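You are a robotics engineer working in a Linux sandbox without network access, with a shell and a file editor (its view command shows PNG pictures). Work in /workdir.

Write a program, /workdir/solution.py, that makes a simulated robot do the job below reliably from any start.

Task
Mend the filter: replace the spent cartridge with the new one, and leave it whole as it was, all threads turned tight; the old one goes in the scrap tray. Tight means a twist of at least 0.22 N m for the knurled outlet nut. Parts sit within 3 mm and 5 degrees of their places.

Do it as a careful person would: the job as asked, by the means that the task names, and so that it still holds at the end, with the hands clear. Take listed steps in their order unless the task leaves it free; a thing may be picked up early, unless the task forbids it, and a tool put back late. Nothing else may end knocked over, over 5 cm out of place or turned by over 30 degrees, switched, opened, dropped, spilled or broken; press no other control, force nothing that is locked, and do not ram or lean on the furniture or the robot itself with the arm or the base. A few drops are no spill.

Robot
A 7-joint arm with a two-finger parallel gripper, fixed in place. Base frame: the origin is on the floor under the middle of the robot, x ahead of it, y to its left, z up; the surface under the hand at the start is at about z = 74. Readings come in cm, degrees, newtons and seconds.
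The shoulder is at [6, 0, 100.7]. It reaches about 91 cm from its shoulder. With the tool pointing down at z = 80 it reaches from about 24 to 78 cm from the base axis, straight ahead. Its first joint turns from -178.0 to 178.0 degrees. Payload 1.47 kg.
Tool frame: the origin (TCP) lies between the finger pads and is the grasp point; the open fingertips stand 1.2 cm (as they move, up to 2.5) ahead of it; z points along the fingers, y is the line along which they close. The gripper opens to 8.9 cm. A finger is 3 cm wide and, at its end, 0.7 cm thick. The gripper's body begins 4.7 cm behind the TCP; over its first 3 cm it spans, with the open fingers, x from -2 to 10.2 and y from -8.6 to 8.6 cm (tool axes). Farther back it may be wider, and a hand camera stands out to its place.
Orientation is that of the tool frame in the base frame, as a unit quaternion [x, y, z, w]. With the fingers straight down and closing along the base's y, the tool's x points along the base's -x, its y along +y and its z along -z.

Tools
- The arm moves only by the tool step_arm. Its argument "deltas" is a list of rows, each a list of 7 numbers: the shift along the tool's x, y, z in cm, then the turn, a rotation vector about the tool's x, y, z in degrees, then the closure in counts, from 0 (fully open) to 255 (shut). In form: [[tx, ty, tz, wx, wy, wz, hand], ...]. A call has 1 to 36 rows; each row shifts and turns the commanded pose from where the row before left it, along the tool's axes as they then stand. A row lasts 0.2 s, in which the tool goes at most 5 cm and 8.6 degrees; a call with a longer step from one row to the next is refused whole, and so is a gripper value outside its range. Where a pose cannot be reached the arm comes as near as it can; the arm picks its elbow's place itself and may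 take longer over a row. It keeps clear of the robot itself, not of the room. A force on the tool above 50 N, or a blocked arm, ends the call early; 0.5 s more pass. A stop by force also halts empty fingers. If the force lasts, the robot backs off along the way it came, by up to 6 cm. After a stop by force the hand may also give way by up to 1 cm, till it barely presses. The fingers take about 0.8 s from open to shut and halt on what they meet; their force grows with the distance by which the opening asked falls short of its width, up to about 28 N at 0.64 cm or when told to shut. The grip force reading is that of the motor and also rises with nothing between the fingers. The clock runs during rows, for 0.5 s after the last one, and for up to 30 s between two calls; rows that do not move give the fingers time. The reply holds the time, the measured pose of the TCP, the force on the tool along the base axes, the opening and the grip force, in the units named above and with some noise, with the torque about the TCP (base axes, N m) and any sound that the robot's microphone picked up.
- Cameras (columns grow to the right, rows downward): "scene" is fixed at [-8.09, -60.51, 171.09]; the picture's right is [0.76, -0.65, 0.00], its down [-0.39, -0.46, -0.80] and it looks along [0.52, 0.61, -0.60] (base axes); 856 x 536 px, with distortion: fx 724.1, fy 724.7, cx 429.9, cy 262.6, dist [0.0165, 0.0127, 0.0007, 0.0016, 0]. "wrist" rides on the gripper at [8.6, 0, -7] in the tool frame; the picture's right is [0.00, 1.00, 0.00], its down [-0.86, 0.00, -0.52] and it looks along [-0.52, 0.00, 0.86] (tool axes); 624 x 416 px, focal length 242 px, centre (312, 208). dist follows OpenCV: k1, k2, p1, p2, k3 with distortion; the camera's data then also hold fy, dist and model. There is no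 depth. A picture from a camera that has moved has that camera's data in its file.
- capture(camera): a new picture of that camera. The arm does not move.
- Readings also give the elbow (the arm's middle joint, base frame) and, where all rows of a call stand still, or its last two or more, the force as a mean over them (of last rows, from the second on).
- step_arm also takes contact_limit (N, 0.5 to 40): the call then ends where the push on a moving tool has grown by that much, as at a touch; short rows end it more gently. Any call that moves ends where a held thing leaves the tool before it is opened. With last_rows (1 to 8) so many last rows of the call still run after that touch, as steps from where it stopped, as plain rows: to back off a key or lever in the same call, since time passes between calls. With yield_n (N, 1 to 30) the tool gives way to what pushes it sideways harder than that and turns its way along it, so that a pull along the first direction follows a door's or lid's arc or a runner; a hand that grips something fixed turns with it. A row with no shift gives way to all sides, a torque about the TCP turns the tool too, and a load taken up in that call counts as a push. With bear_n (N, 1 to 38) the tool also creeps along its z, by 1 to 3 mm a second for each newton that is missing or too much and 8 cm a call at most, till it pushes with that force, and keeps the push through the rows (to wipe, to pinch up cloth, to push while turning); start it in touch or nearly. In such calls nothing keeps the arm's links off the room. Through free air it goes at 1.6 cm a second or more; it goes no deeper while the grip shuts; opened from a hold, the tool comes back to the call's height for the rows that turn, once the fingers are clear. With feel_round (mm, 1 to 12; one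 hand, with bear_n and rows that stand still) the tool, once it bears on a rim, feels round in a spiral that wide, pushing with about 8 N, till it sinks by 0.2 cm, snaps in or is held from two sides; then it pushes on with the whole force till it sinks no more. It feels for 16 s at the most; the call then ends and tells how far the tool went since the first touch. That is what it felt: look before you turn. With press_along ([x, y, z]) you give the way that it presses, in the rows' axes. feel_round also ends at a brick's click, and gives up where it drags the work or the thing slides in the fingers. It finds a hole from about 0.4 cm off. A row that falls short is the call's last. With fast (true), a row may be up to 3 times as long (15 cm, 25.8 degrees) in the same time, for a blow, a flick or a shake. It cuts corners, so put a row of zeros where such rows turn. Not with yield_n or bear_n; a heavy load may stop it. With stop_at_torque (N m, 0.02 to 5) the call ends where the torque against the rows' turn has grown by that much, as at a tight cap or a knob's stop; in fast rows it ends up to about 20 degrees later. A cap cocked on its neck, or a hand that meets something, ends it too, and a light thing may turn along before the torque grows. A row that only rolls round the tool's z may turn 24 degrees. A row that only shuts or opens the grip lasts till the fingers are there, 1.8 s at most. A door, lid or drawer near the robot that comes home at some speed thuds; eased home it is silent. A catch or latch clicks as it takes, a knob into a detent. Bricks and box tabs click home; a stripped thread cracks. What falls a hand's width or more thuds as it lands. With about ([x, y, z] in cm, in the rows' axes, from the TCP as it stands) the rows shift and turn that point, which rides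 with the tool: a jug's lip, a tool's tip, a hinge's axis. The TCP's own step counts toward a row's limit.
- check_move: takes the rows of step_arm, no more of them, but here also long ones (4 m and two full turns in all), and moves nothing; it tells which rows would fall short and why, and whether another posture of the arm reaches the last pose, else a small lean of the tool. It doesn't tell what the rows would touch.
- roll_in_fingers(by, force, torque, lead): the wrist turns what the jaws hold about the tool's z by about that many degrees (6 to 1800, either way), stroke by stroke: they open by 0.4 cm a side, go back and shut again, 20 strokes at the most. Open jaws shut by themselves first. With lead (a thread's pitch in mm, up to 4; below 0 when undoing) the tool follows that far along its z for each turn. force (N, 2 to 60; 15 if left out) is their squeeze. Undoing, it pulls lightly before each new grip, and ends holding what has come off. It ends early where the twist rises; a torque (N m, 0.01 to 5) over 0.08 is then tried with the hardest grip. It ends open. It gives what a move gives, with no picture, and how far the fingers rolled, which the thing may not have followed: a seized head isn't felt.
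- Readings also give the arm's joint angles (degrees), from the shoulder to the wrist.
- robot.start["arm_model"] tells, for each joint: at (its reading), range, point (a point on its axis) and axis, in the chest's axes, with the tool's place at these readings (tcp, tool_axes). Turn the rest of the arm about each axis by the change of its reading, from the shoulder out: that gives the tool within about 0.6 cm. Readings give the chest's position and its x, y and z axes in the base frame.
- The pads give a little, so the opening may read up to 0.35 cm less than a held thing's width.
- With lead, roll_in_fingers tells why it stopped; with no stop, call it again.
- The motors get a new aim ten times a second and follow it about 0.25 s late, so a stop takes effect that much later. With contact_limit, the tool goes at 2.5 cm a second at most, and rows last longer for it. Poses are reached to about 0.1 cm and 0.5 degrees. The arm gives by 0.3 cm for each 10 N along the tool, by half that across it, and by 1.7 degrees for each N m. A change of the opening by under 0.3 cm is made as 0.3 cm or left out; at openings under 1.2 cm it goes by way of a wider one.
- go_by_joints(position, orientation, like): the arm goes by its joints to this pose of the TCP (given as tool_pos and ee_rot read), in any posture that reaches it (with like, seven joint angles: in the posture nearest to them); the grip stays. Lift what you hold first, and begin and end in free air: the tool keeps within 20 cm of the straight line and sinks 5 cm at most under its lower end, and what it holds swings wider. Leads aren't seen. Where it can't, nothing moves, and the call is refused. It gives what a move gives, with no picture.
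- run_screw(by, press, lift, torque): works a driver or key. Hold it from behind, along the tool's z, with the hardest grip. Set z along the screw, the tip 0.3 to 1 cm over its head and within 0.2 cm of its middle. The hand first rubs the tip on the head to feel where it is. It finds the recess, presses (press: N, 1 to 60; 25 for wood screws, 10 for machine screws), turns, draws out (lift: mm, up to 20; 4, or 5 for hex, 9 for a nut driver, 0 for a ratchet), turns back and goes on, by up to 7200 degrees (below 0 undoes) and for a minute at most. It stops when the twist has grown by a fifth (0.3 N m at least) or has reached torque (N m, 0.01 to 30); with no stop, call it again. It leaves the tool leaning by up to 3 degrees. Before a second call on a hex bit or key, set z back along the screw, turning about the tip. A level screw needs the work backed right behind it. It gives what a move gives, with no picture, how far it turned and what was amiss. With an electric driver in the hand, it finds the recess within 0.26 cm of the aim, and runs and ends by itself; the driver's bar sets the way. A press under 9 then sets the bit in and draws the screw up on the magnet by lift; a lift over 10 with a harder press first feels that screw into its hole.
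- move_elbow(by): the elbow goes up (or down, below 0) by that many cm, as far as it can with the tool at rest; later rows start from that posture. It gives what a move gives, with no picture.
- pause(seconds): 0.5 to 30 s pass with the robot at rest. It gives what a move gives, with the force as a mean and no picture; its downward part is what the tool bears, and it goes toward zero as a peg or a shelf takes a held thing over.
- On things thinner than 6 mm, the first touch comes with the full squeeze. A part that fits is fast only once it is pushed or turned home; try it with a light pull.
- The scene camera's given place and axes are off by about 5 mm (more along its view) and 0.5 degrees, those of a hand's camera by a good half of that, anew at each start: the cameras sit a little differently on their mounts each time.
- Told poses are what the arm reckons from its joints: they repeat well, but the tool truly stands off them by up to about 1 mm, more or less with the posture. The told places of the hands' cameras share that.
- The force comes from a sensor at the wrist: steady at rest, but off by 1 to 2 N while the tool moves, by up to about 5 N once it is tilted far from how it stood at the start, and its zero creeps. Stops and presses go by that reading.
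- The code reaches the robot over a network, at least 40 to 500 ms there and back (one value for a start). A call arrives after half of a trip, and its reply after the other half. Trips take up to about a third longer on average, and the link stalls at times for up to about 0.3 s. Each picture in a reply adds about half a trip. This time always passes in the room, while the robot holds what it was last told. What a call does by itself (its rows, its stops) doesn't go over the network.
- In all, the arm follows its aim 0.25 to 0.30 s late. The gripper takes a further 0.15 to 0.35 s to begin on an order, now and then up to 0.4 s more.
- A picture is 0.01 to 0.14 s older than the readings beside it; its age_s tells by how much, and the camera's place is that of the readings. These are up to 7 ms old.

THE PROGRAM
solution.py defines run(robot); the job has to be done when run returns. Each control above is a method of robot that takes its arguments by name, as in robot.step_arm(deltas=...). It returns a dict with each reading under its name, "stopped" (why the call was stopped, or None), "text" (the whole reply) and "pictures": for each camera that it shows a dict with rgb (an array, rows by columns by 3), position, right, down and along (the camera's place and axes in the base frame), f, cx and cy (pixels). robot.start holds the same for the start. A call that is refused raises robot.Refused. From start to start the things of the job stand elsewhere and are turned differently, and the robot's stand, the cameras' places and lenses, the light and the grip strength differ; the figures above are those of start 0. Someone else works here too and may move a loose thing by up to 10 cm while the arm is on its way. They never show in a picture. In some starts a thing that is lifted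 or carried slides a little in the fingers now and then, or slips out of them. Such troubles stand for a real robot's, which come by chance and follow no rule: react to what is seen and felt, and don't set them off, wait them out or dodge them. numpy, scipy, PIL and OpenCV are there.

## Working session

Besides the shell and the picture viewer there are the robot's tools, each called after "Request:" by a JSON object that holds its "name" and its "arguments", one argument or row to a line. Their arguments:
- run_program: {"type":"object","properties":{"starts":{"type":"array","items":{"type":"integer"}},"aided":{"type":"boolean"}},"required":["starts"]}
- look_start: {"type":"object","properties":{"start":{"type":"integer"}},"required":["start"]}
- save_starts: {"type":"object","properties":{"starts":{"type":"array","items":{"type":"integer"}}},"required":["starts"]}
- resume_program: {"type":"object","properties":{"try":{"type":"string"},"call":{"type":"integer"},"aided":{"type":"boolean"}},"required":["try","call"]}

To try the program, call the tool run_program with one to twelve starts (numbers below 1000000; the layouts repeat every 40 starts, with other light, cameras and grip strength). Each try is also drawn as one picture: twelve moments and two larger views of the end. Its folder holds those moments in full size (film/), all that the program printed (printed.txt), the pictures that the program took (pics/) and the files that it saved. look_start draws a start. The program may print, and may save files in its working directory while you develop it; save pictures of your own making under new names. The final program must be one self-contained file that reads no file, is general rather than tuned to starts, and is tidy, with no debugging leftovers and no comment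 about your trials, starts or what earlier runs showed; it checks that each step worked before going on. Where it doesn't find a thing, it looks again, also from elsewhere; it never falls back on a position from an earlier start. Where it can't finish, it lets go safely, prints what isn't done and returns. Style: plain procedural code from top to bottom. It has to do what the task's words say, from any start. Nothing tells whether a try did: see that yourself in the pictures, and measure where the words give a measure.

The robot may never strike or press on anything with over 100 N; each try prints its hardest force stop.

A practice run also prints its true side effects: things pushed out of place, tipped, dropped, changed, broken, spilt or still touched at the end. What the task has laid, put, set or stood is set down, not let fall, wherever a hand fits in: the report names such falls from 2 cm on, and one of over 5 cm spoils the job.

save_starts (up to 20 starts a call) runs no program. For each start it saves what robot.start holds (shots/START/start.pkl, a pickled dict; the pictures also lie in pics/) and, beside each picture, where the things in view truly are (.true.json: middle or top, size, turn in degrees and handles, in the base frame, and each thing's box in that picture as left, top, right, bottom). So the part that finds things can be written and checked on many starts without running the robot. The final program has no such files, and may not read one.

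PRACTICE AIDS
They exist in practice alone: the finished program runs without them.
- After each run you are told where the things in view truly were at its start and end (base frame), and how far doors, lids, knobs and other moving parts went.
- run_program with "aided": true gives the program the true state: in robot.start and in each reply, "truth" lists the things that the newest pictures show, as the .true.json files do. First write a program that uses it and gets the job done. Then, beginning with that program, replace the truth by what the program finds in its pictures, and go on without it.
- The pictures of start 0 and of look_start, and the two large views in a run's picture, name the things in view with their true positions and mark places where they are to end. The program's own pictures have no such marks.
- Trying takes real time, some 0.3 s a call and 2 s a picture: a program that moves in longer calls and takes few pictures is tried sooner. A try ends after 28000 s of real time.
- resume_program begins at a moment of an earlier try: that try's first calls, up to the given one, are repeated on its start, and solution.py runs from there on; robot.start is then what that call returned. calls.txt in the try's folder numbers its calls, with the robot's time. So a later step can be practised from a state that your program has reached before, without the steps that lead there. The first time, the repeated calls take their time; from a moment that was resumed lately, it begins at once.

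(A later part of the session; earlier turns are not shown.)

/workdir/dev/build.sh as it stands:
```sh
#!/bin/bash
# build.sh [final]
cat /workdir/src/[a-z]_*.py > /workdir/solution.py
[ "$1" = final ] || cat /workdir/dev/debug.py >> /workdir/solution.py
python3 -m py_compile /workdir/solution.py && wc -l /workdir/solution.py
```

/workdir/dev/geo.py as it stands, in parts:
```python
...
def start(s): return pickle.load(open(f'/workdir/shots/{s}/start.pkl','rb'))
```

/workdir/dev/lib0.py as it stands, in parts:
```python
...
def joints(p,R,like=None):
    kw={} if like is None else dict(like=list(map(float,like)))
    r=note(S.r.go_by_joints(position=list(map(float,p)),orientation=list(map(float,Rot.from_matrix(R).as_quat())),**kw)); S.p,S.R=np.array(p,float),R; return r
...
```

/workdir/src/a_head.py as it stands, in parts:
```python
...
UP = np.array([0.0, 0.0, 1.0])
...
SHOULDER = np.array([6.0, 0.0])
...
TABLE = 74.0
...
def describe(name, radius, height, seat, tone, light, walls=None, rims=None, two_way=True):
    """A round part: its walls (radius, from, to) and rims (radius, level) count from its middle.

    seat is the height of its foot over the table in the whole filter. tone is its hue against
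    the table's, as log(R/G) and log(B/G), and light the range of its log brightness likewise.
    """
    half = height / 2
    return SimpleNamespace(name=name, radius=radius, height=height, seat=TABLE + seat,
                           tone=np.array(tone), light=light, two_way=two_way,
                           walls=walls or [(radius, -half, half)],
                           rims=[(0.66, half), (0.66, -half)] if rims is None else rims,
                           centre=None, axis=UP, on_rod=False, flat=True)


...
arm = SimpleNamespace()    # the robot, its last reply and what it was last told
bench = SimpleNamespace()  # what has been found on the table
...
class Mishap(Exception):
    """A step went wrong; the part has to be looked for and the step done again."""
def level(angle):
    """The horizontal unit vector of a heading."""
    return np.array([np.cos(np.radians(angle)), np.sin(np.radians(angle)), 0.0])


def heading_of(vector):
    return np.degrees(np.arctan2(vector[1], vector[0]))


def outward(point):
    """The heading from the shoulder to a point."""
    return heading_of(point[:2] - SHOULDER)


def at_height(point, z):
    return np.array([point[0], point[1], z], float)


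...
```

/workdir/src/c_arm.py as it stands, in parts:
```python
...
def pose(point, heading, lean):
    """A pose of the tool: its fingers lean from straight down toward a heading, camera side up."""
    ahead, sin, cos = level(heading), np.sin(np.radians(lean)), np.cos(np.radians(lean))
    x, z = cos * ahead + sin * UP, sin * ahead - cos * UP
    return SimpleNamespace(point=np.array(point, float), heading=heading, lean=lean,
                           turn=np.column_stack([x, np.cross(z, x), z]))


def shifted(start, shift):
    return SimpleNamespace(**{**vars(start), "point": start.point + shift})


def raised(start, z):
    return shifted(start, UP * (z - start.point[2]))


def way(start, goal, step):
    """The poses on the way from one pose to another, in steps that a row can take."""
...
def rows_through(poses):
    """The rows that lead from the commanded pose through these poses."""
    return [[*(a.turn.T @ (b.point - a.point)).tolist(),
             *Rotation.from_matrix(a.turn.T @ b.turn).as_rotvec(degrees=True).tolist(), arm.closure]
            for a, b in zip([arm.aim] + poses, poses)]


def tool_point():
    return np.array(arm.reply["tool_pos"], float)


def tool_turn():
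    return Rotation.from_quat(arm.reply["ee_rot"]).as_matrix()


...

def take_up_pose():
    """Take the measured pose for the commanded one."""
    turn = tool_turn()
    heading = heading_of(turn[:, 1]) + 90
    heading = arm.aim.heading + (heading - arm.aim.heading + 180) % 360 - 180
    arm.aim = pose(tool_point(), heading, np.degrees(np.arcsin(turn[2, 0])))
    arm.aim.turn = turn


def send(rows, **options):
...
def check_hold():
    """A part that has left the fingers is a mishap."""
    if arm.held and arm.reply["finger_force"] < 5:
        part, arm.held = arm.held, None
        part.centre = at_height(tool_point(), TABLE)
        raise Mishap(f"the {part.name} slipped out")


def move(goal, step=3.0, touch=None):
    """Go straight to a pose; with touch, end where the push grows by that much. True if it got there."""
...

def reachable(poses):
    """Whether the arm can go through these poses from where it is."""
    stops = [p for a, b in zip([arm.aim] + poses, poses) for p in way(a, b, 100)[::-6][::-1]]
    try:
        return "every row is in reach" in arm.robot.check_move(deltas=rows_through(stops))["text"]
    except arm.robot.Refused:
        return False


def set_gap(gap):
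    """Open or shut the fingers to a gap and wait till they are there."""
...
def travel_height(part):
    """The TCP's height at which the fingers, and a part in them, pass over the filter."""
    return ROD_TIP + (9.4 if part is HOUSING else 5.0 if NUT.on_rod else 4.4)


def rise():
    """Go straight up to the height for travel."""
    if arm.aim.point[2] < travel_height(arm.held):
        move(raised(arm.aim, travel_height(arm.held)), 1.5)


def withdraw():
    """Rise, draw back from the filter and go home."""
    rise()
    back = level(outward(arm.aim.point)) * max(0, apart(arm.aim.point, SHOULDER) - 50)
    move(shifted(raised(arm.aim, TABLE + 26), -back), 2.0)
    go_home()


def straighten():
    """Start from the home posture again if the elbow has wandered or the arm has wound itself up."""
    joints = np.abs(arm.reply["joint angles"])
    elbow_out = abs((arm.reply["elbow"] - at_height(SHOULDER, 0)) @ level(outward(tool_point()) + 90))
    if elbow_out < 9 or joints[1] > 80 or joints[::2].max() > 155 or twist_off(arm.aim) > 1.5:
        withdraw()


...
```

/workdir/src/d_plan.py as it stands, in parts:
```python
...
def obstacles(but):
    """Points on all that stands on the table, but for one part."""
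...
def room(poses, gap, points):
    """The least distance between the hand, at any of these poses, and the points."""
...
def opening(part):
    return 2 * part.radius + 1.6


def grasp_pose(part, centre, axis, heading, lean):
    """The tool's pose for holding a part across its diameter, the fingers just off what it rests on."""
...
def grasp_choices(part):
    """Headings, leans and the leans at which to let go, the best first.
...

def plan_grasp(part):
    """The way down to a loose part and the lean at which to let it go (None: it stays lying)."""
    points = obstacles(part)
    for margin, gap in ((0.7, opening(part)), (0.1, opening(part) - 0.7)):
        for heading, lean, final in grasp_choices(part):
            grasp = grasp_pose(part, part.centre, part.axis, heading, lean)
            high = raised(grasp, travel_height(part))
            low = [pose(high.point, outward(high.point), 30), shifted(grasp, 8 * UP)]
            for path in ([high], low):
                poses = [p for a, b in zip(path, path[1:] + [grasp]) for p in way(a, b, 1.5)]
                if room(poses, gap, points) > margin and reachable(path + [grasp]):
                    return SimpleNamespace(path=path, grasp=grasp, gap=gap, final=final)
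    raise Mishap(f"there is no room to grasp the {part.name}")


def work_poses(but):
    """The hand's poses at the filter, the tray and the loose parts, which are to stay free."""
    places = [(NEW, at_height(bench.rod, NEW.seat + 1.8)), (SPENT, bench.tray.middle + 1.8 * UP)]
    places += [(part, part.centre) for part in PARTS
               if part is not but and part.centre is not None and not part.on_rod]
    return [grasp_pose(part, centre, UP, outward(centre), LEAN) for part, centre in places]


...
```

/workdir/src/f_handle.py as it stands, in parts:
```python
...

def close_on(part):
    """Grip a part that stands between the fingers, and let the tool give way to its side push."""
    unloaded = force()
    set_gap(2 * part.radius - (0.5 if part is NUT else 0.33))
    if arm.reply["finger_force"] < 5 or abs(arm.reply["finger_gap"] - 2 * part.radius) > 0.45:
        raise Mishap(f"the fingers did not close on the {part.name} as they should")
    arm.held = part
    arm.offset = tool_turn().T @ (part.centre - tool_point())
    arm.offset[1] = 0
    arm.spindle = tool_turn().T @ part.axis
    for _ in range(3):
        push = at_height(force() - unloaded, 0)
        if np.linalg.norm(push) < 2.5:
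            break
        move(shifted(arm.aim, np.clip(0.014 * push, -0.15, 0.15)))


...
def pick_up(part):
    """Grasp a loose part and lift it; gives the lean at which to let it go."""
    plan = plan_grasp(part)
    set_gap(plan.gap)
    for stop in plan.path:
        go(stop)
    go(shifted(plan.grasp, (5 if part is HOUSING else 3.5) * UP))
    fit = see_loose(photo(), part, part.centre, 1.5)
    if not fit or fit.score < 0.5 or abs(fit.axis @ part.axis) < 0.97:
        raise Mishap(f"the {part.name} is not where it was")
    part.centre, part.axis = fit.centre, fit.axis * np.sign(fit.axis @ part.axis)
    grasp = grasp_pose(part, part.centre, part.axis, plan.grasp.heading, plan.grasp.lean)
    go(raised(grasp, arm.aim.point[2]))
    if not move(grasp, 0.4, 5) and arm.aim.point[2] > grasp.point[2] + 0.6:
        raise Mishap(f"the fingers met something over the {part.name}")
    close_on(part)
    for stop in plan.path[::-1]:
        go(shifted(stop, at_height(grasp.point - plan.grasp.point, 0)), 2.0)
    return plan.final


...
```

```bash
cd /workdir && cat > dev/jl.py <<'E'
import sys,re,numpy as np
# joints along a run: jl.py run [all]
last=None
for l in open(f'/workdir/runs/{sys.argv[1]}/log.txt'):
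    m=re.search(r'^\s*([\d.]+)\s+(move|go_home|roll).*?(pose\[([^]]*)\] h(\S+) l(\S+))?[^>]*-> \[([^]]*)\].*J\[([^]]*)\] E(\S+)',l)
    if not m: continue
    g=re.search(r'pose\[([^]]*)\] h(\S+) l(\S+)',l)
    p=np.array(m[7].split(),float); J=np.array(m[8].split(),int)
    key=(round(np.hypot(p[0]-6,p[1])/3),round(p[2]/6),g[3] if g else '')
    if key!=last: print(m[1],m[2][0],'r%.0f z%.0f'%(np.hypot(p[0]-6,p[1]),p[2]),'l'+g[3] if g else '',' '.join(map(str,J)),'E'+m[9],end=' | ')
    last=key
E
python3 dev/jl.py 015_start6 | cut -c1-7000
```

```text
5.0 g r48 z102  -88 47 118 134 -62 54 43 E-20 | 7.1 m r63 z101 l47 -58 39 84 116 -85 30 57 E-17 | 11.9 m r47 z103 l38 -97 50 124 142 -69 46 47 E-20 | 14.8 m r62 z94 l47 -53 40 74 118 -100 25 70 E-17 | 18.0 m r63 z94 l0 -22 53 70 72 -49 85 24 E-12 | 38.2 m r46 z103 l38 -96 51 124 142 -70 47 48 E-21 | 42.9 m r67 z94 l47 -31 46 68 108 -97 27 64 E-17 | 47.7 m r62 z94 l47 -52 37 72 118 -99 22 71 E-16 | 53.1 m r63 z94 l0 -22 52 67 73 -46 84 23 E-12 | 55.8 m r63 z91 l0 -23 54 67 76 -49 80 25 E-12 | 68.2 r r63 z91  -24 60 75 75 -58 86 -92 E-14 | 263.3 m r63 z93 l-0 -6 38 35 76 -22 72 -159 E-6 | 267.9 m r50 z100 l-0 -22 6 41 107 -4 69 -168 E-2 | 273.1 g r48 z102  -88 47 118 134 -62 54 42 E-20 | 276.1 m r65 z102 l0 -22 53 67 51 -48 98 18 E-7 | 286.2 m r64 z81 l0 -31 63 62 77 -56 72 27 E-13 | 289.3 m r65 z78 l0 -31 66 61 77 -59 70 28 E-13 | 301.6 m r65 z94 l0 -29 55 66 67 -49 85 22 E-11 | 303.9 m r63 z94 l47 -59 38 68 115 -98 22 71 E-16 | 317.8 m r62 z86 l47 -45 47 64 117 -120 26 86 E-18 | 331.2 m r62 z98 l47 -56 33 77 118 -87 22 62 E-15 | 335.3 m r43 z99 l47 -105 45 125 155 -88 26 63 E-17 | 342.1 m r43 z86 l47 -81 41 95 154 -133 28 99 E-19 | 356.4 m r43 z94 l47 -102 37 117 155 -107 20 80 E-15 | 363.9 m r62 z93 l47 -51 38 71 118 -100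 23 72 E-16 | 371.0 m r62 z89 l47 -47 43 66 118 -113 24 81 E-17 | 381.1 m r62 z93 l47 -50 37 70 118 -100 22 73 E-16 | 384.2 m r52 z93 l47 -89 21 92 137 -107 10 87 E-11 | 390.9 m r52 z81 l47 -67 47 70 137 -139 31 102 E-21 | 406.0 m r52 z94 l47 -89 22 92 137 -107 11 87 E-11 | 412.6 m r62 z94 l47 -50 36 70 118 -99 22 72 E-16 | 420.4 m r62 z86 l47 -45 45 64 117 -118 24 85 E-18 | 429.0 m r62 z93 l47 -50 37 70 118 -99 22 73 E-16 | 433.2 m r58 z94 l47 -40 34 78 126 -103 20 77 E-16 | 440.0 m r58 z81 l47 -29 52 66 124 -134 31 94 E-21 | 443.1 m r58 z78 l47 -27 57 63 123 -139 33 96 E-22 | 450.2 m r58 z81 l47 -29 53 66 124 -134 31 94 E-21 | 455.2 m r58 z93 l47 -39 34 78 126 -103 21 77 E-16 | 461.7 m r62 z94 l47 -50 35 69 118 -99 20 73 E-15 | 470.2 m r62 z85 l47 -44 47 63 116 -121 25 87 E-18 | 482.8 m r62 z93 l47 -49 36 68 118 -100 20 74 E-15 | 487.0 m r43 z93 l47 -131 32 121 154 -109 15 85 E-13 | 493.6 m r43 z81 l47 -94 40 82 153 -147 32 112 E-20 | 508.6 m r43 z93 l47 -132 30 123 154 -109 13 86 E-12 | 513.1 m r44 z96 l47 -145 34 124 153 -96 15 73 E-13 | 519.5 m r62 z94 l47 -49 34 67 118 -99 18 74 E-14 | 530.0 m r62 z82 l47 -41 51 59 115 -129 26 92 E-19 | 542.7 m r62 z94 l47 -48 34 67 118 -98 18 74 E-15 | 546.9 m r44 z96 l47 -12 -13 -3 137 -166 -10 163 E-0 | 549.8 m r57 z96 l47 -6 11 -9 109 -163 -14 162 E0 | 557.3 m r57 z82 l47 -43 27 29 119 -155 10 142 E-7 | 560.4 m r57 z78 l47 -44 32 30 119 -157 15 143 E-8 | 567.5 m r57 z82 l47 -45 27 30 119 -154 11 141 E-7 | 570.0 m r57 z93 l47 -25 11 4 119 -123 -8 116 E-2 | 572.2 m r44 z96 l47 -12 -14 -4 137 -163 -10 160 E-0 | 574.5 m r44 z100 l47 -22 -16 4 132 -162 -18 160 E1 | 578.5 g r48 z102  -88 48 118 134 -62 54 43 E-21 | 583.7 m r57 z94 l47 -95 47 87 129 -107 33 73 E-21 | 590.8 m r67 z94 l47 -35 57 78 109 -105 38 63 E-21 | 598.3 m r67 z81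 l47 -29 68 67 106 -126 36 76 E-21 | 608.7 m r67 z94 l47 -35 57 78 108 -104 38 62 E-20 | 611.2 m r62 z94 l47 -56 52 82 119 -106 35 68 E-21 | 619.7 m r62 z92 l47 -54 53 79 119 -110 35 71 E-21 | 627.7 m r62 z83 l47 -49 61 70 118 -126 35 80 E-22 | 640.6 m r62 z93 l47 -55 50 80 119 -105 34 68 E-21 | 647.3 m r43 z94 l47 -117 51 111 156 -107 33 74 E-21 | 652.8 m r44 z94 l47 -117 51 111 156 -107 33 74 E-21 | 654.7 m r43 z80 l47 -96 56 80 154 -144 41 95 E-25 | 659.9 m r44 z77 l47 -92 60 72 153 -152 44 97 E-26 | 664.9 m r44 z94 l47 -118 49 112 156 -107 30 75 E-20 | 668.5 m r63 z94 l47 -54 48 78 118 -104 32 69 E-20 | 677.4 m r62 z91 l47 -53 49 76 118 -109 31 72 E-20 | 682.3 m r62 z87 l47 -50 54 71 118 -119 32 79 E-21 | 690.5 m r62 z89 l47 -51 50 73 118 -113 31 76 E-20 | 694.5 m r62 z94 l47 -54 46 78 118 -103 30 70 E-19 | 703.8 m r62 z86 l47 -49 54 70 118 -120 31 80 E-21 | 713.5 m r62 z93 l47 -54 46 78 119 -104 30 70 E-19 | 726.4 m r62 z92 l47 -53 47 76 119 -107 30 72 E-19 | 736.0 m r62 z86 l47 -49 53 70 118 -120 31 81 E-20 | 740.1 m r62 z90 l47 -52 48 73 119 -112 29 76 E-19 | 744.0 m r62 z94 l47 -54 44 77 119 -103 29 71 E-19 | 750.1 m r58 z94 l47 -42 43 84 127 -106 29 74 E-19 | 757.1 m r58 z80 l47 -31 58 68 125 -134 35 90 E-23 | 771.0 m r58 z94 l47 -42 42 83 126 -105 28 74 E-19 | 779.4 m r59 z94 l47 -41 42 82 125 -105 28 74 E-19 | 781.3 m r59 z80 l47 -30 58 67 124 -134 34 90 E-22 | 791.9 m r59 z94 l47 -41 42 82 125 -105 27 74 E-19 | 795.2 m r62 z94 l47 -53 42 75 118 -102 26 71 E-18 | 804.3 m r62 z91 l47 -51 44 72 118 -108 26 75 E-18 | 812.9 m r62 z87 l47 -48 50 68 118 -119 29 82 E-20 | 816.9 m r62 z90 l47 -51 45 72 118 -110 27 76 E-19 | 821.0 m r62 z93 l47 -53 42 74 118 -102 26 72 E-18 | 826.4 m r52 z94 l47 -89 31 94 138 -107 19 82 E-15 | 833.8 m r52 z80 l47 -69 51 71 137 -140 34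 99 E-22 | 843.8 m r52 z94 l47 -88 30 93 138 -107 17 83 E-15 | 846.1 m r62 z94 l47 -52 40 73 118 -101 25 72 E-17 | 856.2 m r62 z91 l47 -50 42 71 118 -107 25 76 E-18 | 870.2 m r62 z94 l47 -52 39 72 118 -101 24 72 E-17 | 876.1 m r43 z94 l47 -102 37 118 155 -108 19 82 E-15 | 884.5 m r43 z87 l47 -84 36 98 153 -133 24 103 E-17 | 895.9 m r43 z99 l47 -113 38 131 155 -84 19 62 E-13 | 899.0 m r62 z98 l47 -39 17 53 120 -68 6 54 E-7 | 918.2 m r62 z87 l47 -29 32 44 113 -118 11 98 E-11 | 922.5 m r62 z86 l47 -29 34 44 113 -122 12 100 E-12 | 926.6 m r62 z90 l47 -28 28 42 114 -108 8 91 E-10 | 930.5 m r62 z93 l47 -28 22 41 116 -91 5 76 E-8 | 936.4 m r50 z100 l47 -102 32 116 142 -83 19 62 E-14 | 938.2 g r48 z102  -88 48 118 134 -62 54 43 E-20 | 942.4 m r64 z94 l47 -62 45 74 115 -101 28 69 E-18 | 949.9 m r64 z94 l0 -30 56 69 67 -51 87 23 E-11 | 951.9 m r64 z80 l0 -32 66 64 76 -59 74 28 E-14 | 963.2 m r65 z94 l0 -30 57 70 67 -52 87 24 E-11 | 965.6 m r63 z94 l0 -23 55 72 73 -52 86 25 E-13 | 974.9 m r63 z92 l0 -23 56 71 75 -52 84 26 E-13 | 1038.4 r r63 z92  2 35 21 78 -12 68 7 E-4 | 1146.7 m r63 z94 l0 13 33 7 76 -4 71 10 E-1 | 1149.4 m r50 z100 l0 10 5 8 106 -1 69 8 E-0 | 1152.8 g r48 z102  -88 47 119 134 -62 54 43 E-20 | 1157.4 m r62 z94 l47 -54 41 76 118 -100 26 70 E-18 | 1162.7 m r63 z94 l0 -23 54 70 73 -49 85 24 E-12 | 1165.4 m r63 z91 l0 -24 55 69 77 -50 81 26 E-13 | 1190.8 m r63 z94 l0 -22 53 69 73 -48 85 32 E-12 | 1194.0 m r44 z96 l47 -131 50 115 154 -100 33 69 E-21 | 1199.0 m r57 z94 l47 -96 45 87 129 -105 31 72 E-20 | 1202.2 m r50 z100 l47 -120 46 112 142 -92 33 64 E-20 | 1204.0 g r48 z102  -88 47 118 134 -62 54 43 E-20 | 
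```

```bash
cd /workdir && cat > dev/ed.py <<'E'
A,B,C,D,E_,F,G=[f'/workdir/src/{x}.py' for x in 'a_head b_vision c_arm d_plan e_find f_handle g_run'.split()]
def sub(f,a,b):
    s=open(f).read(); assert s.count(a)==1,(f,a,s.count(a)); open(f,'w').write(s.replace(a,b))
def put(f,name,text):
    """replace top-level def name by text"""
    import re
    s=open(f).read(); i=s.index('def %s('%name); m=re.search(r'\n\n\n(?=\S)|\n*\Z',s[i:]); open(f,'w').write(s[:i]+text.strip('\n')+s[i+m.start():])
E
cd dev && python3 - <<'E'
from ed import *
put(C,'take_up_pose','''
def take_up_pose():
    """Take the measured pose for the commanded one; its heading counts the turn that the wrist has made."""
    turn = tool_turn()
    wound = outward(tool_point()) - 0.7 * arm.reply["joint angles"][6]
    heading = wound + (heading_of(turn[:, 1]) + 90 - wound + 180) % 360 - 180
    arm.aim = pose(tool_point(), heading, np.degrees(np.arcsin(turn[2, 0])))
    arm.aim.turn = turn
''')
put(C,'go_home','''
def home_pose():
    """High over the table, short of the filter."""
    heading = outward(bench.rod)
    return pose(at_height(SHOULDER, TABLE + 28) + 48 * level(heading), heading, 30)


def go_home():
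    """Take the home pose with the elbow swung out, which keeps the joints' axes from lining up."""
    home = home_pose()
    for side in (1, -1) if home.heading < 5 else (-1, 1):
        posture = [home.heading + 100 * side, 55, -117 * side, 133, 69 * side, 61, -46 * side]
        try:
            arm.reply = arm.robot.go_by_joints(position=home.point.tolist(), like=posture,
                                               orientation=Rotation.from_matrix(home.turn).as_quat().tolist())
        except arm.robot.Refused:
            continue
        arm.aim = home
        break
    else:
        move(home)
        arm.reply = arm.robot.move_elbow(by=TABLE + 45 - arm.reply["elbow"][2])
    check_hold()
''')
put(C,'withdraw','''
def withdraw():
    """Rise, draw back from the table and go home."""
    rise()
    move(home_pose(), 2.5)
    go_home()
''')
sub(C,'if elbow_out < 9 or joints[1] > 80 or','if elbow_out < 19 or joints[1] > 85 or')
put(C,'reachable','''
def reachable(poses):
    """Whether the arm can go through these poses from where it is, with reach to spare."""
    poses = [shifted(one, 1.5 * level(outward(one.point))) for one in poses]
    stops = [p for a, b in zip([arm.aim] + poses, poses) for p in way(a, b, 100)[::-6][::-1]]
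    try:
        return "every row is in reach" in arm.robot.check_move(deltas=rows_through(stops))["text"]
    except arm.robot.Refused:
        return False
''')
put(D,'plan_grasp','''
def plan_grasp(part):
    """The way down to a loose part and the lean at which to let it go (None: it stays lying).

    The more often the part has been missed, the more of the first ways are passed over.
    """
    points, plans = obstacles(part), []
    for margin, gap in ((0.7, opening(part)), (0.1, opening(part) - 0.7)):
        for heading, lean, final in grasp_choices(part):
            grasp = grasp_pose(part, part.centre, part.axis, heading, lean)
            high = raised(grasp, travel_height(part))
            low = [pose(high.point, outward(high.point), 30), shifted(grasp, 8 * UP)]
            for path in ([high], low):
                poses = [p for a, b in zip(path, path[1:] + [grasp]) for p in way(a, b, 1.5)]
                if room(poses, gap, points) > margin and reachable(path + [grasp]):
                    plans.append(SimpleNamespace(path=path, grasp=grasp, gap=gap, final=final))
                    if len(plans) > 2 * max(0, part.misses - 1):
                        return plans[-1]
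    if not plans:
        raise Mishap(f"there is no room to grasp the {part.name}")
    return plans[part.misses % len(plans)]
''')
sub(A,'flat=True)','flat=True, misses=0)')
sub(F,'''    plan = plan_grasp(part)
''','''    plan = plan_grasp(part)
    part.misses += 1
''')
sub(F,'''    close_on(part)
    for stop in plan.path[::-1]:''','''    close_on(part)
    part.misses = 0
    for stop in plan.path[::-1]:''')
E
cd .. && dev/build.sh
```

```text
1318 /workdir/solution.py
```

Request:
{"name": "run_program", "arguments": {
  "starts": [34,11,20,30,1,2,17,21,32,25]
}}

```text
start 34: the program ran to its end; ended at 1056 s after 384 calls; force stops 0; side effects: none; picture: runs/016_start34/film.png
truly, at the start (base frame, cm): new cartridge middle [67.5, 17.6, 75.8], turned 2.0 degrees; mesh ring middle [71.0, 4.0, 82.8], turned -90.0 degrees; mineral ring middle [71.0, 4.0, 84.6], turned -90.0 degrees; pleated ring middle [71.0, 4.0, 86.5], turned -90.0 degrees; filter housing middle [71.0, 4.0, 83.0], turned -90.0 degrees; knurled outlet nut middle [71.0, 4.0, 89.3], turned -90.0 degrees; spent cartridge middle [71.0, 4.0, 80.4], turned -90.0 degrees; scrap tray top [62.0, -24.9, 74.4], turned -70.0 degrees
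truly, at the end (base frame, cm): new cartridge middle [71.1, 4.0, 80.4], turned -10.0 degrees; mesh ring middle [71.0, 4.0, 82.8], turned -90.0 degrees; mineral ring middle [71.0, 4.0, 84.6], turned -91.0 degrees; pleated ring middle [71.0, 3.9, 86.5], turned -90.0 degrees; filter housing middle [71.1, 4.0, 83.0], turned -90.0 degrees; knurled outlet nut middle [71.0, 4.0, 89.3], turned -101.0 degrees; spent cartridge middle [62.2, -25.1, 76.2], turned -118.0 degrees; scrap tray top [62.0, -24.9, 74.4], turned -70.0 degrees; scrap tray middle [62.0, -24.9, 75.5], turned -70.0 degrees
the fingers did not close on the mesh ring as they should; looking again
the nut bears a twist of 0.63 N m
the filter is mended

start 11: the program ran to its end; ended at 1069 s after 392 calls; force stops 0; side effects: none; picture: runs/016_start11/film.png
truly, at the start (base frame, cm): new cartridge middle [62.1, -24.1, 75.8], turned -170.0 degrees; mesh ring middle [63.6, -36.8, 82.8], turned -135.0 degrees; mineral ring middle [63.6, -36.8, 84.6], turned -135.0 degrees; pleated ring middle [63.6, -36.8, 86.5], turned -135.0 degrees; filter housing middle [63.6, -36.8, 83.0], turned -135.0 degrees; knurled outlet nut middle [63.6, -36.8, 89.3], turned -135.0 degrees; spent cartridge middle [63.6, -36.8, 80.4], turned -135.0 degrees; scrap tray top [46.9, -49.7, 74.4], turned -123.0 degrees
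truly, at the end (base frame, cm): new cartridge middle [63.6, -36.8, 80.4], turned -178.0 degrees; mesh ring middle [63.7, -36.9, 82.8], turned -136.0 degrees; mineral ring middle [63.7, -36.8, 84.6], turned -136.0 degrees; pleated ring middle [63.7, -36.7, 86.5], turned -136.0 degrees; filter housing middle [63.7, -36.8, 83.0], turned -134.0 degrees; knurled outlet nut middle [63.6, -36.8, 89.2], turned -156.0 degrees; spent cartridge middle [46.7, -49.7, 76.2], turned -153.0 degrees; scrap tray top [46.9, -49.7, 74.4], turned -123.0 degrees; scrap tray middle [46.9, -49.7, 75.5], turned -123.0 degrees
the nut bears a twist of 0.43 N m
the filter is mended

start 20: the program ran to its end; ended at 980 s after 349 calls; force stops 0; side effects: none; picture: runs/016_start20/film.png
truly, at the start (base frame, cm): new cartridge middle [24.5, -64.7, 75.8], turned -26.0 degrees; mesh ring middle [14.0, -61.0, 82.8], turned 180.0 degrees; mineral ring middle [14.0, -61.0, 84.6], turned 180.0 degrees; pleated ring middle [14.0, -61.0, 86.5], turned 180.0 degrees; filter housing middle [14.0, -61.0, 83.0], turned -180.0 degrees; knurled outlet nut middle [14.0, -61.0, 89.3], turned -180.0 degrees; spent cartridge middle [14.0, -61.0, 80.4], turned -180.0 degrees; scrap tray top [-0.5, -66.6, 74.4], turned -170.0 degrees
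truly, at the end (base frame, cm): new cartridge middle [14.0, -61.0, 80.4], turned -14.0 degrees; mesh ring middle [13.9, -61.1, 82.8], turned 179.0 degrees; mineral ring middle [14.0, -61.0, 84.6], turned -180.0 degrees; pleated ring middle [14.0, -61.1, 86.5], turned 180.0 degrees; filter housing middle [14.0, -61.0, 83.0], turned 179.0 degrees; knurled outlet nut middle [14.0, -61.0, 89.2], turned 167.0 degrees; spent cartridge middle [-0.6, -66.6, 76.2], turned 167.0 degrees; scrap tray top [-0.5, -66.6, 74.4], turned -170.0 degrees; scrap tray middle [-0.5, -66.6, 75.5], turned -170.0 degrees; shower filter leaflet middle [11.3, -86.9, 87.3], turned 179.0 degrees
the nut bears a twist of 0.64 N m
the filter is mended

start 30: the program ran to its end; ended at 1085 s after 410 calls; force stops 0; side effects: none; picture: runs/016_start30/film.png
truly, at the start (base frame, cm): new cartridge middle [76.7, -1.4, 75.8], turned 102.0 degrees; mesh ring middle [66.0, -1.0, 82.8], turned -90.0 degrees; mineral ring middle [66.0, -1.0, 84.6], turned -90.0 degrees; pleated ring middle [66.0, -1.0, 86.5], turned -90.0 degrees; filter housing middle [66.0, -1.0, 83.0], turned -90.0 degrees; knurled outlet nut middle [66.0, -1.0, 89.3], turned -90.0 degrees; spent cartridge middle [66.0, -1.0, 80.4], turned -90.0 degrees; scrap tray top [67.0, -26.0, 74.4], turned -67.0 degrees
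truly, at the end (base frame, cm): new cartridge middle [66.1, -1.0, 80.4], turned 57.0 degrees; mesh ring middle [66.1, -1.0, 82.8], turned -90.0 degrees; mineral ring middle [66.0, -0.9, 84.6], turned -90.0 degrees; pleated ring middle [66.1, -0.9, 86.5], turned -90.0 degrees; filter housing middle [66.1, -1.0, 83.0], turned -90.0 degrees; knurled outlet nut middle [66.0, -1.0, 89.2], turned -98.0 degrees; spent cartridge middle [67.3, -26.1, 76.2], turned -113.0 degrees; scrap tray top [67.0, -26.0, 74.4], turned -67.0 degrees; scrap tray middle [67.0, -26.0, 75.5], turned -67.0 degrees; shower filter leaflet middle [92.3, -4.3, 87.3], turned -92.0 degrees
the nut bears a twist of 0.43 N m
the filter is mended

start 1: the program ran to its end; ended at 1029 s after 372 calls; force stops 0; side effects: none; picture: runs/016_start1/film.png
truly, at the start (base frame, cm): new cartridge middle [63.5, 32.8, 75.8], turned 59.0 degrees; mesh ring middle [71.0, 19.0, 82.8], turned -90.0 degrees; mineral ring middle [71.0, 19.0, 84.6], turned -90.0 degrees; pleated ring middle [71.0, 19.0, 86.5], turned -90.0 degrees; filter housing middle [71.0, 19.0, 83.0], turned -90.0 degrees; knurled outlet nut middle [71.0, 19.0, 89.3], turned -90.0 degrees; spent cartridge middle [71.0, 19.0, 80.4], turned -90.0 degrees; scrap tray top [70.5, -3.3, 74.4], turned -121.0 degrees
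truly, at the end (base frame, cm): new cartridge middle [71.1, 19.1, 80.4], turned 42.0 degrees; mesh ring middle [71.1, 19.0, 82.8], turned -88.0 degrees; mineral ring middle [71.0, 19.1, 84.6], turned -89.0 degrees; pleated ring middle [71.0, 19.0, 86.5], turned -90.0 degrees; filter housing middle [71.0, 19.0, 83.0], turned -86.0 degrees; knurled outlet nut middle [71.0, 19.0, 89.2], turned -116.0 degrees; spent cartridge middle [70.6, -3.2, 76.2], turned -108.0 degrees; scrap tray top [70.5, -3.3, 74.4], turned -121.0 degrees; scrap tray middle [70.5, -3.3, 75.5], turned -121.0 degrees; shower filter leaflet middle [92.9, 15.1, 87.3], turned -97.0 degrees
the nut bears a twist of 0.34 N m
the filter is mended

start 2: the program ran to its end; ended at 1017 s after 370 calls; force stops 0; side effects: none; picture: runs/016_start2/film.png
truly, at the start (base frame, cm): new cartridge middle [57.7, 30.1, 75.8], turned 140.0 degrees; mesh ring middle [66.0, 9.0, 82.8], turned -90.0 degrees; mineral ring middle [66.0, 9.0, 84.6], turned -90.0 degrees; pleated ring middle [66.0, 9.0, 86.5], turned -90.0 degrees; filter housing middle [66.0, 9.0, 83.0], turned -90.0 degrees; knurled outlet nut middle [66.0, 9.0, 89.3], turned -90.0 degrees; spent cartridge middle [66.0, 9.0, 80.4], turned -90.0 degrees; scrap tray top [55.7, -16.3, 74.4], turned -85.0 degrees
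truly, at the end (base frame, cm): new cartridge middle [66.0, 9.1, 80.4], turned 118.0 degrees; mesh ring middle [65.9, 9.0, 82.8], turned -95.0 degrees; mineral ring middle [66.1, 9.0, 84.6], turned -90.0 degrees; pleated ring middle [65.9, 9.0, 86.5], turned -91.0 degrees; filter housing middle [66.1, 9.0, 83.0], turned -90.0 degrees; knurled outlet nut middle [66.0, 9.0, 89.3], turned -104.0 degrees; spent cartridge middle [55.6, -16.5, 76.2], turned -117.0 degrees; scrap tray top [55.7, -16.3, 74.4], turned -85.0 degrees; scrap tray middle [55.7, -16.3, 75.5], turned -85.0 degrees; shower filter leaflet middle [88.3, 15.8, 87.3], turned -85.0 degrees
the outlet nut slipped out; looking again
the nut bears a twist of 0.46 N m
the filter is mended

start 17: the program ran to its end; ended at 1168 s after 562 calls; force stops 0; side effects: none; picture: runs/016_start17/film.png
truly, at the start (base frame, cm): new cartridge middle [60.6, 23.5, 75.8], turned 61.0 degrees; mesh ring middle [66.0, 9.0, 82.8], turned -90.0 degrees; mineral ring middle [66.0, 9.0, 84.6], turned -90.0 degrees; pleated ring middle [66.0, 9.0, 86.5], turned -90.0 degrees; filter housing middle [66.0, 9.0, 83.0], turned -90.0 degrees; knurled outlet nut middle [66.0, 9.0, 89.3], turned -90.0 degrees; spent cartridge middle [66.0, 9.0, 80.4], turned -90.0 degrees; scrap tray top [64.8, -22.2, 74.4], turned -114.0 degrees
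truly, at the end (base frame, cm): 
the new cartridge slipped out; looking again
the outlet nut slipped out; looking again
the outlet nut is not where it was; looking again
the outlet nut is not where it was; looking again
there is no room to grasp the outlet nut; looking again
the outlet nut is not where it was; looking again
the outlet nut is not where it was; looking again
there is no room to grasp the outlet nut; looking again
the outlet nut is not where it was; looking again
the outlet nut is not where it was; looking again
the outlet nut is not where it was; looking again
stopped: a step keeps going wrong; not done: fit the outlet nut, tighten the nut, check the tray, take the hand away

start 21: the program ran to its end; ended at 1020 s after 383 calls; force stops 0; side effects: none; picture: runs/016_start21/film.png
truly, at the start (base frame, cm): new cartridge middle [53.7, 12.2, 75.8], turned 14.0 degrees; mesh ring middle [66.0, 9.0, 82.8], turned -90.0 degrees; mineral ring middle [66.0, 9.0, 84.6], turned -90.0 degrees; pleated ring middle [66.0, 9.0, 86.5], turned -90.0 degrees; filter housing middle [66.0, 9.0, 83.0], turned -90.0 degrees; knurled outlet nut middle [66.0, 9.0, 89.3], turned -90.0 degrees; spent cartridge middle [66.0, 9.0, 80.4], turned -90.0 degrees; scrap tray top [55.4, -17.0, 74.4], turned -55.0 degrees; scrap tray middle [55.4, -17.0, 75.5], turned -55.0 degrees
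truly, at the end (base frame, cm): new cartridge middle [66.0, 9.1, 80.4], turned 8.0 degrees; mesh ring middle [65.9, 9.1, 82.8], turned -95.0 degrees; mineral ring middle [65.9, 9.1, 84.6], turned -90.0 degrees; pleated ring middle [65.9, 9.1, 86.5], turned -91.0 degrees; filter housing middle [66.0, 9.1, 83.0], turned -91.0 degrees; knurled outlet nut middle [66.0, 9.0, 89.2], turned -115.0 degrees; spent cartridge middle [55.4, -17.0, 76.2], turned -118.0 degrees; scrap tray top [55.4, -17.0, 74.4], turned -55.0 degrees; scrap tray middle [55.4, -17.0, 75.5], turned -55.0 degrees; shower filter leaflet middle [86.0, 13.7, 87.3], turned -95.0 degrees
the nut bears a twist of 0.41 N m
the filter is mended

start 32: the program ran to its end; ended at 1043 s after 393 calls; force stops 0; side effects: none; picture: runs/016_start32/film.png
truly, at the start (base frame, cm): new cartridge middle [49.8, -35.6, 75.8], turned -56.0 degrees; mesh ring middle [60.1, -40.3, 82.8], turned -135.0 degrees; mineral ring middle [60.1, -40.3, 84.6], turned -135.0 degrees; pleated ring middle [60.1, -40.3, 86.5], turned -135.0 degrees; filter housing middle [60.1, -40.3, 83.0], turned -135.0 degrees; knurled outlet nut middle [60.1, -40.3, 89.3], turned -135.0 degrees; spent cartridge middle [60.1, -40.3, 80.4], turned -135.0 degrees; scrap tray top [42.4, -50.1, 74.4], turned -156.0 degrees
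truly, at the end (base frame, cm): new cartridge middle [60.2, -40.3, 80.4], turned -53.0 degrees; mesh ring middle [60.1, -40.4, 82.8], turned -149.0 degrees; mineral ring middle [60.1, -40.3, 84.6], turned -137.0 degrees; pleated ring middle [60.0, -40.3, 86.5], turned -137.0 degrees; filter housing middle [60.1, -40.3, 83.0], turned -138.0 degrees; knurled outlet nut middle [60.1, -40.3, 89.3], turned -153.0 degrees; spent cartridge middle [42.6, -50.0, 76.2], turned -174.0 degrees; scrap tray top [42.4, -50.1, 74.4], turned -156.0 degrees; scrap tray middle [42.4, -50.1, 75.5], turned -156.0 degrees
the mesh ring slipped out; looking again
the spent cartridge slipped out; looking again
the nut bears a twist of 0.53 N m
the filter is mended

start 25: the program ran to its end; ended at 1003 s after 371 calls; force stops 0; side effects: none; picture: runs/016_start25/film.png
truly, at the start (base frame, cm): new cartridge middle [72.0, 13.1, 75.8], turned -129.0 degrees; mesh ring middle [66.0, -21.0, 82.8], turned -90.0 degrees; mineral ring middle [66.0, -21.0, 84.6], turned -90.0 degrees; pleated ring middle [66.0, -21.0, 86.5], turned -90.0 degrees; filter housing middle [66.0, -21.0, 83.0], turned -90.0 degrees; knurled outlet nut middle [66.0, -21.0, 89.3], turned -90.0 degrees; spent cartridge middle [66.0, -21.0, 80.4], turned -90.0 degrees; scrap tray top [56.4, -46.7, 74.4], turned -68.0 degrees
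truly, at the end (base frame, cm): new cartridge middle [66.1, -21.0, 80.4], turned -159.0 degrees; mesh ring middle [66.0, -21.0, 82.8], turned -92.0 degrees; mineral ring middle [66.1, -21.0, 84.6], turned -91.0 degrees; pleated ring middle [66.0, -21.0, 86.5], turned -91.0 degrees; filter housing middle [66.0, -21.0, 83.0], turned -91.0 degrees; knurled outlet nut middle [66.0, -21.0, 89.2], turned 80.0 degrees; spent cartridge middle [56.5, -46.7, 76.2], turned -115.0 degrees; scrap tray top [56.4, -46.7, 74.4], turned -68.0 degrees; scrap tray middle [56.4, -46.7, 75.5], turned -68.0 degrees
the nut bears a twist of 0.39 N m
the filter is mended
```

```bash
cd /workdir
cp solution.py dev/sol_016.py; n=$(grep -n "nut slipped" runs/016_start17/log.txt | head -1 | cut -d: -f1); sed -n "$((n-8)),$((n+60))p" runs/016_start17/log.txt | sed 's/  */ /g; s/J\[[^]]*\]//; s/\[ /[/g; s/ \]/]/g' | grep -v "set_gap\|reachable" | cut -c1-230
```

```text
 824.5 plan_grasp outlet nut -> plan pose[69.36 -2.99 76.65] h-3 l0 path1 gap5.0 final0
 830.6 move pose[69.36 -2.99 93.55] h-3 l0 3.00 -> [69.34 -2.92 93.57] F[0.6 0.4 0.4] M-0.01 gap5.00/0  E-13 
 832.4 move pose[69.36 -2.99 80.15] h-3 l0 3.00 -> [69.29 -3.02 80.11] F[0.2 0.4 0.3] M-0.01 gap5.00/0  E-15 
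 832.4 see_loose view62 outlet nut [69.36 -2.99 75.15] 1.50 -> fit[69.32 -3.04 75.15] ax[0. 0. 1.] s0.72 sup0.72 hue0.89
 835.3 move pose[69.32 -3.04 80.15] h-3 l0 3.00 -> [69.3 -3. 80.15] F[0.3 0.6 0.4] M-0.01 gap5.00/0  E-15 
 837.7 move pose[69.32 -3.04 76.65] h-3 l0 0.40 5 -> [69.32 -3.06 76.69] F[0.1 0.6 0.3] M-0.01 gap5.00/0  E-15 
 841.9 !! move Mishap('the outlet nut slipped out')
 841.9 > free_hand 
 845.2 move pose[69.33 -3.06 93.55] h-3 l0 1.50 -> [69.29 -2.99 93.61] F[0. 0.6 0.2] M-0.02 gap5.76/0  E-13 
 845.2 > put_on_rod outlet nut
 845.2 > locate outlet nut
 847.6 move pose[53.47 7.14 102.] h9 l30 2.50 -> [53.43 7.17 102.06] F[-0.4 1.2 -0.1] M-0.13 gap5.76/0  E-23 
 848.4 go_home -> [53.48 7.17 102.05] F[-0.4 1.1 -0.4] M-0.14 gap5.76/0  E-23 
 850.2 > look_closely outlet nut [69.33 -3.06 74.] 12
 852.2 move pose[68.59 -3.02 93.59] h-3 l47 3.00 -> [68.59 -2.98 93.59] F[-0.8 2. -0.1] M-0.27 gap8.84/0  E-22 
 852.2 see_loose view63 outlet nut [69.33 -3.06 74.] 12 ([65.32 -22.23 76.2]) -> fit[68.35 -1.5 75.15] ax[0. 0. 1.] s0.63 sup0.63 hue0.98
 852.2 look_closely -> True
 852.2 > pick_up outlet nut
 852.2 plan_grasp outlet nut -> plan pose[68.35 -1.5 76.65] h-21 l0 path1 gap5.0 final0
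 858.7 move pose[68.35 -1.5 93.55] h-21 l0 3.00 -> [68.36 -1.47 93.58] F[0.7 0.8 0.1] M-0.01 gap5.04/0  E-14 
 860.3 move pose[68.35 -1.5 80.15] h-21 l0 3.00 -> [68.37 -1.45 80.11] F[0.4 0.9 0.4] M0.00 gap5.04/0  E-16 
 860.3 see_loose view64 outlet nut [68.35 -1.5 75.15] 1.50 -> fit[68.25 -1.31 75.7] ax[-0.54 0.84 0.] s0.56 sup0.56 hue0.88
 860.3 !! pick_up Mishap('the outlet nut is not where it was')
 860.3 > free_hand 
 866.4 move pose[68.35 -1.5 93.55] h-21 l0 1.50 -> [68.35 -1.49 93.63] F[0.3 0.4 0.1] M-0.01 gap5.76/0  E-14 
 866.4 > put_on_rod outlet nut
 866.4 > locate outlet nut
 868.8 move pose[53.47 7.14 102.] h9 l30 2.50 -> [53.44 7.11 102.05] F[-0.5 0.9 -0.2] M-0.12 gap5.76/0  E-24 
 869.7 go_home -> [53.48 7.12 102.05] F[-0.4 1. -0.2] M-0.13 gap5.76/0  E-23 
 871.5 > look_closely outlet nut [68.35 -1.5 75.15] 12
 873.5 move pose[67.61 -1.48 93.59] h-1 l47 3.00 -> [67.58 -1.47 93.54] F[-0.8 2. -0.3] M-0.27 gap8.84/0  E-22 
 873.5 see_loose view65 outlet nut [68.35 -1.5 75.15] 12 ([65.32 -22.23 76.2]) -> fit[68.33 -1.16 75.7] ax[-0.33 0.94 0.] s0.70 sup0.70 hue0.89
 873.5 look_closely -> True
 873.5 > pick_up outlet nut
 873.5 plan_grasp outlet nut -> plan pose[68.33 -1.16 76.65] h-71 l0 path1 gap5.0 finalNone
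 881.6 move pose[68.33 -1.16 93.55] h-71 l0 3.00 -> [68.3 -1.1 93.5] F[0. 0.8 -0.5] M-0.01 gap5.04/0  E-13 
 883.2 move pose[68.33 -1.16 80.15] h-71 l0 3.00 -> [68.35 -1.1 80.15] F[0.2 0.7 0.1] M-0.01 gap5.04/0  E-16 
 883.2 see_loose view66 outlet nut [68.33 -1.16 75.7] 1.50 -> fit[67.96 -1.37 75.7] ax[-0.67 0.75 0.] s0.52 sup0.52 hue0.93
 883.2 !! pick_up Mishap('the outlet nut is not where it was')
 883.2 > free_hand 
 889.6 move pose[68.33 -1.16 93.55] h-71 l0 1.50 -> [68.34 -1.15 93.62] F[0.4 0.7 0.7] M-0.01 gap5.76/0  E-14 
 889.6 > put_on_rod outlet nut
 889.6 > locate outlet nut
 893.4 move pose[53.47 7.14 102.] h9 l30 2.50 -> [53.41 7.18 102.01] F[-1. 1.2 0.] M-0.15 gap5.76/0  E-25 
 894.3 go_home -> [53.45 7.16 102.02] F[-0.5 1.2 -0.2] M-0.14 gap5.76/0  E-23 
 896.4 > look_closely outlet nut [68.33 -1.16 75.7] 12
 898.5 move pose[67.58 -1.14 93.59] h-1 l47 3.00 -> [67.55 -1.22 93.49] F[-1.1 1.5 -0.1] M-0.24 gap8.84/0  E-22 
 898.5 see_loose view67 outlet nut [68.33 -1.16 75.7] 12 ([65.32 -22.23 76.2]) -> fit[67.73 -0.62 75.7] ax[-0.65 0.76 0.] s0.63 sup0.63 hue0.92
 898.5 look_closely -> True
 898.5 > pick_up outlet nut
```

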